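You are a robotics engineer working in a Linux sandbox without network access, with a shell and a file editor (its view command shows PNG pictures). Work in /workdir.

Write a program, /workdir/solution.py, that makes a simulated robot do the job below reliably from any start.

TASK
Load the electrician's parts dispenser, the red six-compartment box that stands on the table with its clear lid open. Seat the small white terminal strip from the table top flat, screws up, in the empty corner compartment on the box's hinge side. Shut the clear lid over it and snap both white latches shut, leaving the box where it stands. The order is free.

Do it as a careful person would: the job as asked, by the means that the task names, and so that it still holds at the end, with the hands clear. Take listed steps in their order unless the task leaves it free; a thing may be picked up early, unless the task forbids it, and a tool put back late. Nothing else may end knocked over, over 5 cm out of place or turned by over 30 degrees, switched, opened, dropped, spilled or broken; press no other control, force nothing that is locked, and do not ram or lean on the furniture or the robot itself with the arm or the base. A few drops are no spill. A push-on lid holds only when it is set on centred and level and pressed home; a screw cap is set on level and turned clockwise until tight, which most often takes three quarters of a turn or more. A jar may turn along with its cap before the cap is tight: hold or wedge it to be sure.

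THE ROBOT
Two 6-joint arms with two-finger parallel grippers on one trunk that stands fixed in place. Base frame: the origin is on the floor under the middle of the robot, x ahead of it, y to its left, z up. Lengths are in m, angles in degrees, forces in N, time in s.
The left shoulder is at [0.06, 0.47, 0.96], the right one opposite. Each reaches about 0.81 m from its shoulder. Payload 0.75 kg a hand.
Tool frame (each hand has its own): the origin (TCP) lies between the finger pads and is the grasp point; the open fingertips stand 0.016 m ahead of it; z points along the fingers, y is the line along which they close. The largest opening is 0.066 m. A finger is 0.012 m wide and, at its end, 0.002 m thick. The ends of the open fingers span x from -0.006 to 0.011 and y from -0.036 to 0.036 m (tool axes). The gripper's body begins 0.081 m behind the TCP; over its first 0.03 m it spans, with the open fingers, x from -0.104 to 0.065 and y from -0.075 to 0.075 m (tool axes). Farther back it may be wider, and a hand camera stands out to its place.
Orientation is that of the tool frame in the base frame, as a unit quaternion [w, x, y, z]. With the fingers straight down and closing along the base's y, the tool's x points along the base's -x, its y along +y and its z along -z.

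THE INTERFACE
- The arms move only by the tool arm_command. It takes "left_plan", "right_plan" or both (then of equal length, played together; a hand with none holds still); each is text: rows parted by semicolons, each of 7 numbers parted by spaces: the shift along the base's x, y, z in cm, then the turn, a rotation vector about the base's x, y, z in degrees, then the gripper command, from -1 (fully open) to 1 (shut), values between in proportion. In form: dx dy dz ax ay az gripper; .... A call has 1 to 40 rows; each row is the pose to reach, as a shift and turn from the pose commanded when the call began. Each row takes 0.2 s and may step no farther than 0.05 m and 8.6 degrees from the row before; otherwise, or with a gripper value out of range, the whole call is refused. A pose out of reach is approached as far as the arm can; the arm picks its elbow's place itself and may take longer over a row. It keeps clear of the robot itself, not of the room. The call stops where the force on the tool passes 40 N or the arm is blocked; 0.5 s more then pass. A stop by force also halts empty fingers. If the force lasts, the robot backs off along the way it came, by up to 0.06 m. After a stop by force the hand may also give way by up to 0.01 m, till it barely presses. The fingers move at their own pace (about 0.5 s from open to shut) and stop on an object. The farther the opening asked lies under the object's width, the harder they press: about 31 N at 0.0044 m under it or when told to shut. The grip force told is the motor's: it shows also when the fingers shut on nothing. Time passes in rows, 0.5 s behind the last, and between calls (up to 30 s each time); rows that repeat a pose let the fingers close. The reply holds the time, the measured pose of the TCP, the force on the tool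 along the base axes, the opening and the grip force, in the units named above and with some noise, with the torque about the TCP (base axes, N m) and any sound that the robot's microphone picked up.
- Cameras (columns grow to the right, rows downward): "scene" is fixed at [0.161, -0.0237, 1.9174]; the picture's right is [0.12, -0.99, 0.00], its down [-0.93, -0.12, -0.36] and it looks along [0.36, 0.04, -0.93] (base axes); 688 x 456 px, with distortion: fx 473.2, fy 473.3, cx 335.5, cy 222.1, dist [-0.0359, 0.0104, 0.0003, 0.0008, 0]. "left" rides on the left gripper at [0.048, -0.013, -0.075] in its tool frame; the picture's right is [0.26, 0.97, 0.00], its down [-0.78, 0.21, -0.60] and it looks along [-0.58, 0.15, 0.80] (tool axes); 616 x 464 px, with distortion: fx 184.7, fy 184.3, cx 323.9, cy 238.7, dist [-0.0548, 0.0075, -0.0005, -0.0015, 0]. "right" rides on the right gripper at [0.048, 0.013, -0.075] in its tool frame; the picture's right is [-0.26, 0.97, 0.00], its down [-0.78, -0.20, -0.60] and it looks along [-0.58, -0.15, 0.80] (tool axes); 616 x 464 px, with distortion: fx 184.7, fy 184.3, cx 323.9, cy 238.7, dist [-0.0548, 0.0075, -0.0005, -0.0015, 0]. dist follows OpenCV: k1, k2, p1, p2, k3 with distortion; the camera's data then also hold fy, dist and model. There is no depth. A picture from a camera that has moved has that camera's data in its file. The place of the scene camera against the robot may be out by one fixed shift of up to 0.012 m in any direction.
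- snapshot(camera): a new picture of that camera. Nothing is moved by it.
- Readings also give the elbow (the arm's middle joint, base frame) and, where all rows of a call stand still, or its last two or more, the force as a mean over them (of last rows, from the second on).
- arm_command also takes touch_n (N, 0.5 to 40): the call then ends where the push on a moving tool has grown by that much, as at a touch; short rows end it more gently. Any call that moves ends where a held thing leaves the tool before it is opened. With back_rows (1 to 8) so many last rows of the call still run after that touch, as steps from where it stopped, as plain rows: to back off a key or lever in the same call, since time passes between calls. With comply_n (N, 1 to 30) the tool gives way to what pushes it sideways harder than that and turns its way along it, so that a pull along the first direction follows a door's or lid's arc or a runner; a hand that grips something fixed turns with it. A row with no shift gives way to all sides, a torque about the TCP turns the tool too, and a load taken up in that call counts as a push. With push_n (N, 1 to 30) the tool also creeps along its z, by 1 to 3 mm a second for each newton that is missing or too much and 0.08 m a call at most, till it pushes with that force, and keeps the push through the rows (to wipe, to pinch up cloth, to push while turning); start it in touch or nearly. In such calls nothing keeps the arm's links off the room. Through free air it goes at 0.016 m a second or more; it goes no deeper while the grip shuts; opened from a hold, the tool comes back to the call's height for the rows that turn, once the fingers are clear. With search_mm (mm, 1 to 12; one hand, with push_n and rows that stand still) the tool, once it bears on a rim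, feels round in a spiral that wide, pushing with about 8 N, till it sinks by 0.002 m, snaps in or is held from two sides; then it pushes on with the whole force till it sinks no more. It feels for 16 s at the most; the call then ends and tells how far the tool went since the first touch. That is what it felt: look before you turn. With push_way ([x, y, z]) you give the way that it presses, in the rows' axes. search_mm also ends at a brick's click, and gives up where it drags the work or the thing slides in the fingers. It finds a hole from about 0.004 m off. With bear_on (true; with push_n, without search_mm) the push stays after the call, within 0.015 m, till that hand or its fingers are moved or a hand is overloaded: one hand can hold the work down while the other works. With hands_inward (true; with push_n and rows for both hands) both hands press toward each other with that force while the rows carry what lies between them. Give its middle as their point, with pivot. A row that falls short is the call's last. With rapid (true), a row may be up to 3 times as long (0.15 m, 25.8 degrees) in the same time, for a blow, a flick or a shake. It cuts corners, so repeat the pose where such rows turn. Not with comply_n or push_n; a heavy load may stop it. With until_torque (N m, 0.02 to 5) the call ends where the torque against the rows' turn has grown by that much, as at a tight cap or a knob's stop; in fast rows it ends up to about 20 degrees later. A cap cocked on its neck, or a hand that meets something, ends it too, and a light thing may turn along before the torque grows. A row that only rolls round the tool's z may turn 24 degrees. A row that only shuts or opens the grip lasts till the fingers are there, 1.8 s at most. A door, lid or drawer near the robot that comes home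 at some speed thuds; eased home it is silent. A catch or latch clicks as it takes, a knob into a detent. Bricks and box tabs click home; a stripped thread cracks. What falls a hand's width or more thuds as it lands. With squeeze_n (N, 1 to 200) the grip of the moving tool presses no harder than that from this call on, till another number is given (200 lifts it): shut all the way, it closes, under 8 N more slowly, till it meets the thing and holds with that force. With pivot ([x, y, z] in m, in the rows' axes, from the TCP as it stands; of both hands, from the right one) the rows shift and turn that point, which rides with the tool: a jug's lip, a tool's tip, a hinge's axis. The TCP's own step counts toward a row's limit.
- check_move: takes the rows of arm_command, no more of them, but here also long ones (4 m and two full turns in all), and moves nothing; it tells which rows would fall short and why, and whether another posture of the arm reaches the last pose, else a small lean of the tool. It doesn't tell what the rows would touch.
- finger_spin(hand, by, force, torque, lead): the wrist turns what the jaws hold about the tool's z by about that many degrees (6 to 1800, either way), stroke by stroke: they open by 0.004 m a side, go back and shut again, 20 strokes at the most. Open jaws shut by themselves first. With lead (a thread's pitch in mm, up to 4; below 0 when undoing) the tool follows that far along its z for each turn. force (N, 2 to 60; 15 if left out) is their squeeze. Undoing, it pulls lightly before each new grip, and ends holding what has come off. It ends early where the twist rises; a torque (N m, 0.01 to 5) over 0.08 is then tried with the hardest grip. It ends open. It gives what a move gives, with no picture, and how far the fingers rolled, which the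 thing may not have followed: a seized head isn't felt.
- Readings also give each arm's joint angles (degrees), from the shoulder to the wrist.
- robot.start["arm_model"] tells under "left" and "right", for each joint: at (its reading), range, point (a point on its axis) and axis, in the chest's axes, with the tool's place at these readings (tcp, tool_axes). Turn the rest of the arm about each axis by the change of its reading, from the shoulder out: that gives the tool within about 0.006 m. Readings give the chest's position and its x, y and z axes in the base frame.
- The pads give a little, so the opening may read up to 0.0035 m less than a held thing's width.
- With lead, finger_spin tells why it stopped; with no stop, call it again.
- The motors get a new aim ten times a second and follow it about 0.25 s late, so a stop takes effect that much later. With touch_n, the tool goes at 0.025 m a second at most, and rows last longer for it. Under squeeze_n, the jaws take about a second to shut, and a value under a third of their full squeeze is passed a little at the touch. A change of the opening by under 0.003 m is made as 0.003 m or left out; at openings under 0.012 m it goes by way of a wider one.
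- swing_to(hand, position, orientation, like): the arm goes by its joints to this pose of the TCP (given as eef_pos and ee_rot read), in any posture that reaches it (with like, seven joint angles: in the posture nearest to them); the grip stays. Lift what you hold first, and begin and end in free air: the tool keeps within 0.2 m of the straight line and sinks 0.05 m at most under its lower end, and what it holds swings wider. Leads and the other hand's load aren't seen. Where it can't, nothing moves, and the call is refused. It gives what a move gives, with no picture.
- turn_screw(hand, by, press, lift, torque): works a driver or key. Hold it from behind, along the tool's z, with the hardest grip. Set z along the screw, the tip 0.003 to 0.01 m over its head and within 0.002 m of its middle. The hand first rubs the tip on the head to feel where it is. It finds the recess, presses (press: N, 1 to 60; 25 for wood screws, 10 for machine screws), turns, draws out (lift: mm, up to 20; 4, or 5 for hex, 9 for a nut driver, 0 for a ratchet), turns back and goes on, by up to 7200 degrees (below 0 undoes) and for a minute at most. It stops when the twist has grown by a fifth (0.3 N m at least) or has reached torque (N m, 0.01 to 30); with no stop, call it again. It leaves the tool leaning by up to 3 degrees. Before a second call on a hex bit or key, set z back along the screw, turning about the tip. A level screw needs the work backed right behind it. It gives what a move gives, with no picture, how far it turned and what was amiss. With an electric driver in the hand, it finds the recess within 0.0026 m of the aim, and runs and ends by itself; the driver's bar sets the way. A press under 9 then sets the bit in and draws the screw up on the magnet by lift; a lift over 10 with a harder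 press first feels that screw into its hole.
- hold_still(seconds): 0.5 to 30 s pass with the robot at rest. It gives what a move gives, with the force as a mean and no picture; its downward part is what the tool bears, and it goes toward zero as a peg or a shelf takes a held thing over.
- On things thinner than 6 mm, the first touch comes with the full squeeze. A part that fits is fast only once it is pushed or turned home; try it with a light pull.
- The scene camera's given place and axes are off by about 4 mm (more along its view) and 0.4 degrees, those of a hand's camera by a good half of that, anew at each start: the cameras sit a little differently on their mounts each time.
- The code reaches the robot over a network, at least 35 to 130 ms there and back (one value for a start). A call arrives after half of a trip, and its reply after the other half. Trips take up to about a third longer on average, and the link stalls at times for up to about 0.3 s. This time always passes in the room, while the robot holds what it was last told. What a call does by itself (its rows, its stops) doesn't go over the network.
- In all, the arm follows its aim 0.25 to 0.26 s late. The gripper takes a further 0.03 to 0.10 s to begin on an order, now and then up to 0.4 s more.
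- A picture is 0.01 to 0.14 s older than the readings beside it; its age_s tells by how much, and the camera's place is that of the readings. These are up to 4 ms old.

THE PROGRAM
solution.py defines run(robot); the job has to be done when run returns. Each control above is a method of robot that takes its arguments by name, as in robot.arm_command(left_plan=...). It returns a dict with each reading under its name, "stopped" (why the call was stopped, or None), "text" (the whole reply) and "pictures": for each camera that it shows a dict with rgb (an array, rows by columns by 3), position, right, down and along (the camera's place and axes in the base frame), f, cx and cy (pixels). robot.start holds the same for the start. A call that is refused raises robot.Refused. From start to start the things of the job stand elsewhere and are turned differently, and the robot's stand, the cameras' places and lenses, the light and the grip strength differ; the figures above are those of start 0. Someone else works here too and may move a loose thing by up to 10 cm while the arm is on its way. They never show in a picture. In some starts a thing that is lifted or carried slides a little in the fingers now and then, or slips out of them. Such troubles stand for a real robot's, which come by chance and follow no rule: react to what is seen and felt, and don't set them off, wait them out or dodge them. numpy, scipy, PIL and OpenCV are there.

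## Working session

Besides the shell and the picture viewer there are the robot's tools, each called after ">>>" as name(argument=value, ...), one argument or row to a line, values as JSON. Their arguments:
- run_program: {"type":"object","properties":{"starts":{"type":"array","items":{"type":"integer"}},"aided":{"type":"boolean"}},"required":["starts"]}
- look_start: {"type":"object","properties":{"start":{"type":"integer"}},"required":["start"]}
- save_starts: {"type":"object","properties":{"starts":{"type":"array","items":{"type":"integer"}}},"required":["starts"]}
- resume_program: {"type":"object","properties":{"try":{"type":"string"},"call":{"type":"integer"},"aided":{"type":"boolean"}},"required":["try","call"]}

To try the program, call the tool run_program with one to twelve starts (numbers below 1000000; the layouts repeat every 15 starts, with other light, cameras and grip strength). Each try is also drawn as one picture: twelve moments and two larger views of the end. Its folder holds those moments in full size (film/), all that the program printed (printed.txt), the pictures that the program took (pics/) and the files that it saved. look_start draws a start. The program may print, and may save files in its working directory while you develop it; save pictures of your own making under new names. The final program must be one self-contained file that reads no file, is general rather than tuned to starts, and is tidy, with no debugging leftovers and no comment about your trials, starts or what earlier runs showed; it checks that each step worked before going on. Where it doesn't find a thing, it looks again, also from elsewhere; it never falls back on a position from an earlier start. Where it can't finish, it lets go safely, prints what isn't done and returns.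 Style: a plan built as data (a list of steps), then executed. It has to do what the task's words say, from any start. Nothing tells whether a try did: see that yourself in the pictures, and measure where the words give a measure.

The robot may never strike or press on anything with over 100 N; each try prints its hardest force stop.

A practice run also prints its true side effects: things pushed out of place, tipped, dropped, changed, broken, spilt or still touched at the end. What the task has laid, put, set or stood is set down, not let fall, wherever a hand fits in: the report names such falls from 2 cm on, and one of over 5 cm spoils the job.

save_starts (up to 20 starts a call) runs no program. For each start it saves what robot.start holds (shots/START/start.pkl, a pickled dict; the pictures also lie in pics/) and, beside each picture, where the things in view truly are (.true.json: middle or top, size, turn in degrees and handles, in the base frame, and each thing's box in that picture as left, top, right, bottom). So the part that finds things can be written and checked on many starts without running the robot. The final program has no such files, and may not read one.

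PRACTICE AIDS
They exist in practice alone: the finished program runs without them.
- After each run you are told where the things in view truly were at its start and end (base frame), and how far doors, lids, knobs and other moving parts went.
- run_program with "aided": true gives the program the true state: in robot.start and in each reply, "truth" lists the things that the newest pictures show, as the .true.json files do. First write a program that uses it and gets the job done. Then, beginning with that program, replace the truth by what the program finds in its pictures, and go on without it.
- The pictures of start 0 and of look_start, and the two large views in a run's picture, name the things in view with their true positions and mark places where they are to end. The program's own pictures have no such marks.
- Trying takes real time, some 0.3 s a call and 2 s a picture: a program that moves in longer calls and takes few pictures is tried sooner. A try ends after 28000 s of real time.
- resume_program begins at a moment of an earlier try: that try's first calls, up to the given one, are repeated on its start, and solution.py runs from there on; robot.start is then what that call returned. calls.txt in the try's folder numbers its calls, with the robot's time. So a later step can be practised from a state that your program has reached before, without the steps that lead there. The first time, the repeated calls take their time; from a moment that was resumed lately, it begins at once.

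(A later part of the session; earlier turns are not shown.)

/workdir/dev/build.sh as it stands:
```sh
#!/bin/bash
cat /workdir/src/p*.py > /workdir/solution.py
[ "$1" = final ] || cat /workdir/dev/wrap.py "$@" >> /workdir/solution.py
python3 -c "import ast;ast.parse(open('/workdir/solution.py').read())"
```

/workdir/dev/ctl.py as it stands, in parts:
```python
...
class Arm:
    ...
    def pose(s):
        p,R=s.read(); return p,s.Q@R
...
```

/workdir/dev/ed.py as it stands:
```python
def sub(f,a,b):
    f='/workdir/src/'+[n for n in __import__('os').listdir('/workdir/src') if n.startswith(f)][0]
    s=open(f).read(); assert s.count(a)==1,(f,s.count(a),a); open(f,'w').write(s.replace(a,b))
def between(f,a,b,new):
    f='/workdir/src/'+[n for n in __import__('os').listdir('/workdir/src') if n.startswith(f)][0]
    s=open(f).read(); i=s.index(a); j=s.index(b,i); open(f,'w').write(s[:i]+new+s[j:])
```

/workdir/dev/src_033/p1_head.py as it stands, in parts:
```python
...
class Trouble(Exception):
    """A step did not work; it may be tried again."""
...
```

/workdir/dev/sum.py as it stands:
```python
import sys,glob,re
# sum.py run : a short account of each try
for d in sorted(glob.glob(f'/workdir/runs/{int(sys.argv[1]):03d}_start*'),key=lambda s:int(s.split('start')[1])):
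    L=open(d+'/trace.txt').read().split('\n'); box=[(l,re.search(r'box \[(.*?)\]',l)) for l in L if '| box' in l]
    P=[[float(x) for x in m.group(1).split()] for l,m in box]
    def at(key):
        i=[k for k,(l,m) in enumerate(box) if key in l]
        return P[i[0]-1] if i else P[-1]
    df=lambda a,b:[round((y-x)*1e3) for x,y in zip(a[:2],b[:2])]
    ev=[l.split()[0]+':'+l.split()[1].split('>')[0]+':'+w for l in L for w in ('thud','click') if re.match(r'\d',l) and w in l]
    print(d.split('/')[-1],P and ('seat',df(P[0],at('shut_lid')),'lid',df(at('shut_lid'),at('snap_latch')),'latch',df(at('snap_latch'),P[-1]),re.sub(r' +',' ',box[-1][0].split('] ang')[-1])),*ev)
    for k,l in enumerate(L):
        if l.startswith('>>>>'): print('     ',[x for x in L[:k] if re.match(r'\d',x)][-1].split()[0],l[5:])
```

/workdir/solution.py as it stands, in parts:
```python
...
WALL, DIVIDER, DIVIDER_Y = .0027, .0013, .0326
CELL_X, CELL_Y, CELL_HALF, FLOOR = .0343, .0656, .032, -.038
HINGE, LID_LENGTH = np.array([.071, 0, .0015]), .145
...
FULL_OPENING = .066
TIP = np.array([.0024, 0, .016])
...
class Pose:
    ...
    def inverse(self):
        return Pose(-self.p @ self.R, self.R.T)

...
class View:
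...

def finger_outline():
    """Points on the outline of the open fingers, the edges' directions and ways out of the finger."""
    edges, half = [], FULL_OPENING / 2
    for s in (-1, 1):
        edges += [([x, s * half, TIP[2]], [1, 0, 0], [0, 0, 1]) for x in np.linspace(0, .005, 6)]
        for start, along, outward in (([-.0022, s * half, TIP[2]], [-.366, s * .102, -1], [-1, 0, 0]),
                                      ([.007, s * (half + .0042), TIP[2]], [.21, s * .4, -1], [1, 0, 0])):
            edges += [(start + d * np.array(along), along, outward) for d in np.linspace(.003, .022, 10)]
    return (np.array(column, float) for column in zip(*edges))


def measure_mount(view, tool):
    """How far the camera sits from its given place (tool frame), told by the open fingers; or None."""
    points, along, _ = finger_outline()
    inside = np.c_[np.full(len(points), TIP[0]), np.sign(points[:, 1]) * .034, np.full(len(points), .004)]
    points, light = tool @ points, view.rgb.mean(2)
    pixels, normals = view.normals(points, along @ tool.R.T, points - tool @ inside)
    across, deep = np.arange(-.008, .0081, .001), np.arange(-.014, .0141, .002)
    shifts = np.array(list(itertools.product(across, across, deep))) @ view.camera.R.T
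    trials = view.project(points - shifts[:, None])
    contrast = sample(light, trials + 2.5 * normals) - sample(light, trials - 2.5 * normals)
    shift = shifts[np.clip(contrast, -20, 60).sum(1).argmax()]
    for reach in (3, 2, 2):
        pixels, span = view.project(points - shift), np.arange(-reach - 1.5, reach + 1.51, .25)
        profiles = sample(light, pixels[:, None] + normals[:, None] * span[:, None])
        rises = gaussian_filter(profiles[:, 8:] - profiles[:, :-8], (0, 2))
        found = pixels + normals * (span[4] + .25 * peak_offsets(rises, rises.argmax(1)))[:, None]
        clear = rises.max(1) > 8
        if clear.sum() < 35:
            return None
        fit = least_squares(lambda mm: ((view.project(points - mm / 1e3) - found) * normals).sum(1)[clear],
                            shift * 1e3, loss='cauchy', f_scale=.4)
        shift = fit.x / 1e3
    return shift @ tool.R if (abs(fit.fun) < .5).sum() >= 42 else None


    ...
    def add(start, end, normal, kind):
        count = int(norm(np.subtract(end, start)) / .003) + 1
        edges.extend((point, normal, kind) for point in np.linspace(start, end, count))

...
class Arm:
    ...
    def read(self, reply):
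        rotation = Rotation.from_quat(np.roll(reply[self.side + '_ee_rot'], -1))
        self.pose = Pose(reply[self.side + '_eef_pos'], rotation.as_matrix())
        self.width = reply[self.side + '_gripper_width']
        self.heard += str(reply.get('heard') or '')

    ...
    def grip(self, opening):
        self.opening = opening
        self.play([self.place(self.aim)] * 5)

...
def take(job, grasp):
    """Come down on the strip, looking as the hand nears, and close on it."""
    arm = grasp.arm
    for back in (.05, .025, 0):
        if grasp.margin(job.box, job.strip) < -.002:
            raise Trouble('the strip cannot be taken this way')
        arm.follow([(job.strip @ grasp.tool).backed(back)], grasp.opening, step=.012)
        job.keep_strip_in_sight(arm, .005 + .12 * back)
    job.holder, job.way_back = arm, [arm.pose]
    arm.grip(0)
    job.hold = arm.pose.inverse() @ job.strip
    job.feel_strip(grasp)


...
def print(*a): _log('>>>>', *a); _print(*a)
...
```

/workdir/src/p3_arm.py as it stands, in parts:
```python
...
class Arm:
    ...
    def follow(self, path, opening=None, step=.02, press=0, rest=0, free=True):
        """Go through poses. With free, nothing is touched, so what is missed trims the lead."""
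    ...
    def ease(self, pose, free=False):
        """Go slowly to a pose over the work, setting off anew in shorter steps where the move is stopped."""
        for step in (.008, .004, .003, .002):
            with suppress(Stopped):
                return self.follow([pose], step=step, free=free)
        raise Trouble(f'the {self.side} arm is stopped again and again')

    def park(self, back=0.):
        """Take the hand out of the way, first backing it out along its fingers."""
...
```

```bash
cd /workdir/dev; cat > /tmp/e.py <<'EOF'
from ed import *
between('p3', "    def ease(", "    def park(", '''    def ease(self, pose, free=False):
        """Go slowly to a pose over the work, setting off anew where the move is stopped."""
        for _ in range(6):
            with suppress(Stopped):
                return self.follow([pose], step=.008, free=free)
        raise Trouble(f'the {self.side} arm is stopped again and again')

''')
EOF
PYTHONPATH=. python3 /tmp/e.py; cd ..; for d in runs/035_*; do echo "== $d misses $(grep -c 'lower_into_cell>ease' $d/trace.txt)"; grep "lower_into_cell>lower>follow\|lower_into_cell>ease\|leave_cell>grip" $d/trace.txt | grep inbox | sed 's/.*inbox//; s/ y.* t/t/' | tr -d ' \n' | sed 's/\./ /g'; echo; grep -A1 "lower_into_cell>lower>follow" $d/trace.txt | grep miss | sed 's/.*miss \[//' | awk '{printf "%s ", $3}'; echo; done; cd dev; python3 sum.py 35 | cut -c1-220
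```

```text
== runs/035_start129 misses 2
[27 -60 21 ]t5[34 -64 13 ]t5[34 -66 9 ]t6[35 -66 6 ]t5[34 -65 1 ]t5[34 -66 1 ]t5[35 -67 -6 ]t5[35 -66 -15 ]t4[34 -66 -19 ]t4[33 -67 -22 ]t3[34 -70 -30 ]t5[33 -71 -30 ]t6
3.8 4.8 3.5 7.8 7.9 2.4 2.6 2.9 
== runs/035_start131 misses 2
[27 -64 24 ]t11[34 -65 14 ]t11[35 -67 6 ]t10[33 -66 1 ]t9[35 -66 -2 ]t9[33 -65 -8 ]t9[34 -68 -15 ]t13[33 -65 -21 ]t12[35 -67 -22 ]t13[36 -66 -22 ]t12[35 -70 -30 ]t6
-0. -1.5 -0.1 -1.5 0.1 -1.6 0.6 3.6 
== runs/035_start134 misses 2
[31 -61 24 ]t11[34 -66 14 ]t11[33 -66 6 ]t10[35 -66 3 ]t10[34 -65 -2 ]t10[35 -64 -5 ]t9[33 -65 -11 ]t9[34 -64 -16 ]t8[34 -64 -22 ]t8[35 -66 -24 ]t8[34 -69 -30 ]t5
0.4 1.6 0.2 1.5 2.6 1.1 -0.6 0.8 
== runs/035_start135 misses 2
[27 -61 22 ]t10[34 -67 12 ]t10[34 -65 -0 ]t9[33 -66 -12 ]t8[35 -67 -18 ]t8[34 -68 -21 ]t7[34 -68 -21 ]t7[36 -68 -31 ]t4[36 -69 -31 ]t5
-5.2 -9. -5. -0. 3.8 
== runs/035_start137 misses 2
[27 -61 21 ]t4[33 -65 15 ]t4[35 -67 17 ]t5[34 -67 9 ]t4[33 -67 2 ]t3[33 -66 -5 ]t3[35 -68 -9 ]t4[34 -67 -16 ]t3[34 -69 -17 ]t3[34 -69 -17 ]t3[34 -72 -30 ]t5[35 -72 -31 ]t4
11. 6.9 4.4 1.4 4.7 1.3 4.9 8.7 
== runs/035_start138 misses 2
[28 -61 23 ]t8[34 -65 13 ]t8[36 -67 16 ]t8[33 -66 3 ]t6[33 -65 -4 ]t5[36 -66 -4 ]t6[33 -65 -14 ]t5[35 -67 -17 ]t6[35 -66 -20 ]t5[35 -70 -30 ]t5
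10. 0.9 -1.7 1.9 0.3 -0.3 3.6 4.7 
== runs/035_start143 misses 2
[22 -59 19 ]t10[31 -65 15 ]t11[32 -65 -5 ]t9[32 -66 -6 ]t9[32 -65 -8 ]t9[34 -68 -10 ]t10[32 -65 -18 ]t8[32 -66 -21 ]t8[33 -69 -21 ]t9[36 -70 -30 ]t6
-5.4 1.6 3.3 3.4 -0.1 0.3 5.3 
== runs/035_start145 misses 2
[30 -60 22 ]t5[35 -68 13 ]t5[33 -64 -5 ]t4[35 -66 -5 ]t4[34 -66 -16 ]t4[34 -66 -18 ]t3[35 -67 -18 ]t4[36 -68 -19 ]t3[36 -70 -29 ]t5[35 -71 -29 ]t5
-10.5 0.8 -2.2 -0.2 2.9 6.6 
035_start129 ('seat', [1, 5], 'lid', [-8, -8], 'latch', [1, -5], ' -0.0,0.0,0.0 strip [ 0.567 -0.003 0.893] inbox [ 33. -71. -30.] y-29.0 t2') 112:shut_lid:thud 134:snap_latch:click 157:snap_latch:click
      166 Done: the strip is seated, the lid is shut and both latches have clicked.
035_start131 ('seat', [0, 3], 'lid', [-4, -2], 'latch', [7, -4], ' -0.0,0.0,0.0 strip [0.575 0.052 0.893] inbox [ 34. -71. -30.] y148.0 t3') 109:shut_lid:thud 131:snap_latch:click 155:snap_latch:click
      164 Done: the strip is seated, the lid is shut and both latches have clicked.
035_start134 ('seat', [-1, 4], 'lid', [-3, -3], 'latch', [16, -8], ' -0.0,0.0,0.0 strip [0.581 0.148 0.893] inbox [ 35. -69. -30.] y-39.0 t3') 132:snap_latch:click 156:snap_latch:click
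      165 Done: the strip is seated, the lid is shut and both latches have clicked.
035_start135 ('seat', [-3, 5], 'lid', [-4, -3], 'latch', [5, 2], ' -0.0,0.0,0.0 strip [0.617 0.059 0.893] inbox [ 34. -69. -30.] y-40.0 t3') 160:shut_lid:thud 181:snap_latch:click 205:snap_latch:click
      50 Could not pick up the strip: the strip has moved.
      214 Done: the strip is seated, the lid is shut and both latches have clicked.
035_start137 ('seat', [1, 5], 'lid', [-4, -2], 'latch', [8, -6], ' -0.0,0.0,0.0 strip [ 0.576 -0.001 0.893] inbox [ 34. -73. -30.] y151.0 t3') 127:shut_lid:thud 149:snap_latch:click 173:snap_latch:click
      91 Could not seat the strip: the left arm is stopped again and again.
      182 Done: the strip is seated, the lid is shut and both latches have clicked.
035_start138 ('seat', [1, 4], 'lid', [-4, -2], 'latch', [1, -8], ' -0.0,0.0,0.0 strip [ 0.57 -0.001 0.893] inbox [ 34. -70. -31.] y149.0 t3') 114:shut_lid:thud 135:snap_latch:click 158:snap_latch:click
      167 Done: the strip is seated, the lid is shut and both latches have clicked.
035_start143 ('seat', [-1, 2], 'lid', [-5, -3], 'latch', [16, -6], ' -0.0,0.0,0.0 strip [0.585 0.046 0.893] inbox [ 36. -73. -30.] y-28.0 t2') 105:shut_lid:thud 127:snap_latch:click 152:snap_latch:click
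      161 Done: the strip is seated, the lid is shut and both latches have clicked.
035_start145 ('seat', [0, 7], 'lid', [-4, -3], 'latch', [3, -17], ' -0.0,0.0,0.0 strip [ 0.572 -0.01 0.893] inbox [ 34. -72. -30.] y152.0 t2') 108:shut_lid:thud 130:snap_latch:click 153:snap_latch:click
      162 Done: the strip is seated, the lid is shut and both latches have clicked.
```

```bash
cd /workdir; cat runs/0[1-3]*/trace.txt 2>/dev/null | grep ">>>> Could" | cut -c1-140 | sort | uniq -c | sort -rn | head -30; ls runs | wc -l; grep -l "lost\|left the\|slipped\|no longer" runs/*/trace.txt; cat runs/*/trace.txt | grep -o "stopped in row [0-9]* ([a-z ]*): [a-z ]\{20,60\}" | sed 's/row [0-9]*//' | sort | uniq -c
```

```text
     13 >>>> Could not lay the strip ready: the strip is not where it was.
     10 >>>> Could not lay the strip ready: the strip has moved.
      8 >>>> Could not lay the strip ready: no way was found to take the strip to the box.
      7 >>>> Could not snap the left latch: the latch has not taken.
      6 >>>> Could not tip: the strip has moved.
      5 >>>> Could not snap the left latch: the box is not where it was.
      5 >>>> Could not seat the strip: the left arm was stopped: stopped in row 2 (left hand): the force on the tool passed its limit at 40 N (the r
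      5 >>>> Could not look into the empty corner: the empty corner is out of reach.
      5 >>>> Could not find the strip: the strip was not found.
      5 >>>> Could not find the box: the box was not found.
      4 >>>> Could not seat the strip: the strip did not go down into the corner.
      4 >>>> Could not pick up the strip: the strip has moved.
      3 >>>> Could not tip: tipped on purpose.
      3 >>>> Could not pick up the strip: the strip cannot be taken this way.
      2 >>>> Could not snap the right latch: the latch has not taken.
      2 >>>> Could not seat the strip: the left arm was stopped: stopped in row 3 (left hand): the force on the tool passed its limit at 40 N (the r
      1 >>>> Could not tip: the strip is not in the fingers.
      1 >>>> Could not snap the right latch: the left arm was stopped: stopped in row 2 (left hand): the force on the tool passed its limit at 40 N 
      1 >>>> Could not snap the right latch: the box is not where it was.
      1 >>>> Could not snap the left latch: the latch did not click.
      1 >>>> Could not seat the strip: the strip has moved in the fingers.
      1 >>>> Could not seat the strip: the strip does not lie flat in the corner.
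      1 >>>> Could not seat the strip: the left arm is stopped again and again.
      1 >>>> Could not seat the strip: the box is not where it was.
      1 >>>> Could not seat the strip: a pose is out of reach.
      1 >>>> Could not pick up the strip: the strip lies awkwardly for the left hand.
      1 >>>> Could not pick up the strip: the strip is not in the fingers.
      1 >>>> Could not lay the strip ready: the strip is not in the fingers.
      1 >>>> Could not lay the strip ready: the right arm was stopped: stopped in row 1 (right hand): the force on the tool passed its limit at 40 N
      1 >>>> Could not carry the strip: the strip has moved in the fingers.
97
runs/021_start3/trace.txt
runs/022_start4/trace.txt
runs/029_start125/trace.txt
     29 stopped in  (left hand): the force on the tool passed its limit at 
      6 stopped in  (left hand): the held thing left the tool
      2 stopped in  (right hand): the force on the tool passed its limit at 
```

```bash
cd /workdir; for f in $(grep -l "held thing left" runs/*/trace.txt); do echo "== $f"; grep -v "match_body\|track_\|miss" $f | grep -B2 -A3 "held thing left" | cut -c1-330 | sed 's/| box.*strip/|/; s/(the readings.*measured one//' | cut -c1-220; tail -1 $f | cut -c1-100; done
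```

```text
== runs/021_start3/trace.txt
56 carry_strip>follow l 90.3 [ 0.3955 -0.0725  0.9289] w 0.0186 0.0 Fz -1.7    | [ 0.399 -0.063  0.899] inbox [-133. -136.  -44.] y138.0 t22
>>>> Could not carry the strip: the strip has moved in the fingers.
58 withdraw>put_back>follow l 91.8 [ 0.3934 -0.0697  0.9333] w 0.0 18.2 Fz -4.0 stopped in row 1 (left hand): the held thing left the tool; the commanded pose is now the measured one   | [ 0.399 -0.068  0.887] inbox [-13
>>>> ^^^^^
  File "solution.py", line 1056, in put_back
    arm.follow(job.way_back[:1:-1] + arc[:1])
--
  File "solution.py", line 585, in play
    raise Trouble(f'the {self.side} arm was stopped: {reply["stopped"]}')
<run_path>.Trouble: the left arm was stopped: stopped in row 1 (left hand): the held thing left the tool; the commanded pose is now the measured one


== runs/022_start4/trace.txt
59 attempt>pick_strip>take>follow l 94.6 [ 0.4281 -0.0702  0.9007] w 0.0402 0.0 Fz 1.7   
61 attempt>pick_strip>take>grip l 96.8 [ 0.4287 -0.0711  0.8986] w 0.0172 33.1 Fz -0.3    | [ 0.419 -0.068  0.888] inbox [-112. -191.  -53.] y-29.0 t0
62 attempt>carry_strip>follow l 98.7 [ 0.4153 -0.0661  0.9302] w 0.0 25.7 Fz -6.2 stopped in row 3 (left hand): the held thing left the tool; the commanded pose is now the measured one   | [ 0.408 -0.063  0.887] inbox [-
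>>>> Could not carry the strip: the left arm was stopped: stopped in row 3 (left hand): the held thing left the tool; the commanded pose is now the measured one.
63 attempt>clear_hands>release>follow l 99.5 [ 0.4153 -0.0661  0.9304] w 0.0 26.0 Fz -4.6   
64 attempt>clear_hands>release>grip l 101.5 [ 0.4159 -0.0666  0.9352] w 0.0179 0.1 Fz 2.9   
65 attempt>clear_hands>park>follow l 103.7 [ 0.3887 -0.0566  0.9895] w 0.0179 0.1 Fz -7.5   
>>>> Done: the strip is seated, the lid is shut and both latches have clicked.
== runs/029_start125/trace.txt
61 pick_strip>take>grip l 105.9 [ 0.4492 -0.0511  0.8973] w 0.017 29.4 Fz 1.0    | [ 0.439 -0.048  0.888] inbox [ -92. -171.  -51.] y152.0 t0
62 carry_strip>follow l 107.2 [ 0.4347 -0.0464  0.9257] w 0.017 29.0 Fz 0.0    | [ 0.424 -0.044  0.916] inbox [-110. -167.  -24.] y152.0 t0
64 carry_strip>follow l 109.9 [ 0.4027 -0.0302  1.0041] w 0.0 22.6 Fz 3.4 stopped in row 5 (left hand): the held thing left the tool; the commanded pose is now the measured one   | [0.425 0.012 0.889] inbox [-108. -111. 
>>>> Could not carry the strip: the left arm was stopped: stopped in row 5 (left hand): the held thing left the tool; the commanded pose is now the measured one.
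65 clear_hands>release>follow l 110.7 [ 0.4027 -0.0301  1.004 ] w 0.0 22.2 Fz 2.9   
66 clear_hands>release>grip l 112.3 [ 0.4028 -0.0301  1.0039] w 0.018 0.0 Fz 2.7   
67 clear_hands>park>withdraw>follow l 115.0 [ 0.3764 -0.017   1.0659] w 0.018 0.1 Fz -8.5   
>>>> Not done: lay the strip ready, pick up the strip, carry the strip, seat the strip, look over th
```

```bash
cd /workdir/dev; cat > /tmp/e.py <<'EOF'
from ed import *
sub('p5', """    job.holder, job.way_back = arm, [arm.pose]
    arm.grip(0)
    job.hold = arm.pose.inverse() @ job.strip
""", """    with suppress(Stopped):
        arm.grip(0)
    job.holder, job.hold, job.way_back = arm, arm.pose.inverse() @ job.strip, [arm.pose]
""")
EOF
PYTHONPATH=. python3 /tmp/e.py; ./build.sh final; cd ..; awk 'length>120{print FILENAME": "FNR": "length}' solution.py; python3 -m pyflakes solution.py 2>&1 | head; python3 - <<'EOF'
import ast, re
s = open('/workdir/solution.py').read(); t = ast.parse(s)
names = set()
for n in ast.walk(t):
    if isinstance(n, (ast.FunctionDef, ast.ClassDef)): names.add(n.name)
for n in t.body:
    if isinstance(n, ast.Assign):
        for x in ast.walk(n.targets[0]):
            if isinstance(x, ast.Name): names.add(x.id)
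for n in ast.walk(t):
    if isinstance(n, ast.Attribute) and isinstance(n.ctx, ast.Store): names.add(n.attr)
for k in sorted(names):
    c = len(re.findall(r'\b' + k + r'\b', s))
    if c < 2: print('unused', k)
print(len(s.splitlines()), len(s))
EOF
grep -n "^# ---" solution.py; grep -n -B2 "^# ---" solution.py | grep -v "^--" | awk -F'[-:]' '{print}' | head -50 | cut -c1-60
```

```text
python3.13: No module named pyflakes
unused CELL_HALF
unused __matmul__
unused run
1404 63691
45:# ---------------------------------------------------------------- geometry
138:# ---------------------------------------------------------------- pictures
218:# ---------------------------------------------------------------- the hand camera's mount
256:# ---------------------------------------------------------------- finding the box
423:# ---------------------------------------------------------------- finding the strip
571:# ---------------------------------------------------------------- the arms
759:# ---------------------------------------------------------------- choosing grasps
932:# ---------------------------------------------------------------- the job
1013:# ---------------------------------------------------------------- steps: looking around
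1056:# ---------------------------------------------------------------- steps: handling the strip
1249:# ---------------------------------------------------------------- steps: the lid and the latches
1349:# ---------------------------------------------------------------- the plan
43-
44-
45:# -------------------------------------------------------
136-
137-
138:# ------------------------------------------------------
216-
217-
218:# ------------------------------------------------------
254-
255-
256:# ------------------------------------------------------
421-
422-
423:# ------------------------------------------------------
569-
570-
571:# ------------------------------------------------------
757-
758-
759:# ------------------------------------------------------
930-
931-
932:# ------------------------------------------------------
1011-
1012-
1013:# -----------------------------------------------------
1054-
1055-
1056:# -----------------------------------------------------
1247-
1248-
1249:# -----------------------------------------------------
1347-
1348-
1349:# -----------------------------------------------------
```

```bash
cd /workdir/dev; cat > /tmp/e.py <<'EOF'
from ed import *
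sub('p1', "CELL_X, CELL_Y, CELL_HALF, FLOOR = .0343, .0656, .032, -.038", "CELL_X, CELL_Y, FLOOR = .0343, .0656, -.038")
between('p2', "def finger_outline", "def measure_mount", '''def finger_outline():
    """Points on the outline of the open fingers, and the edges' directions."""
    edges, half = [], FULL_OPENING / 2
    for s in (-1, 1):
        edges += [([x, s * half, TIP[2]], [1, 0, 0]) for x in np.linspace(0, .005, 6)]
        for start, along in (([-.0022, s * half, TIP[2]], [-.366, s * .102, -1]),
                             ([.007, s * (half + .0042), TIP[2]], [.21, s * .4, -1])):
            edges += [(start + d * np.array(along), along) for d in np.linspace(.003, .022, 10)]
    return (np.array(column, float) for column in zip(*edges))


''')
sub('p2', "points, along, _ = finger_outline()", "points, along = finger_outline()")
EOF
PYTHONPATH=. python3 /tmp/e.py; ./build.sh final; cp -r ../src src_036; tail -5 ../solution.py
```

```text
        if not clear or failures[step.goal] == TRIES:
            print('Not done:', ', '.join(left.goal for left in PLAN[index:] if not left.done(job)) + '.')
            return
        index = goals.index(step.again_from)
    print('Done: the strip is seated, the lid is shut and both latches have clicked.')
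```

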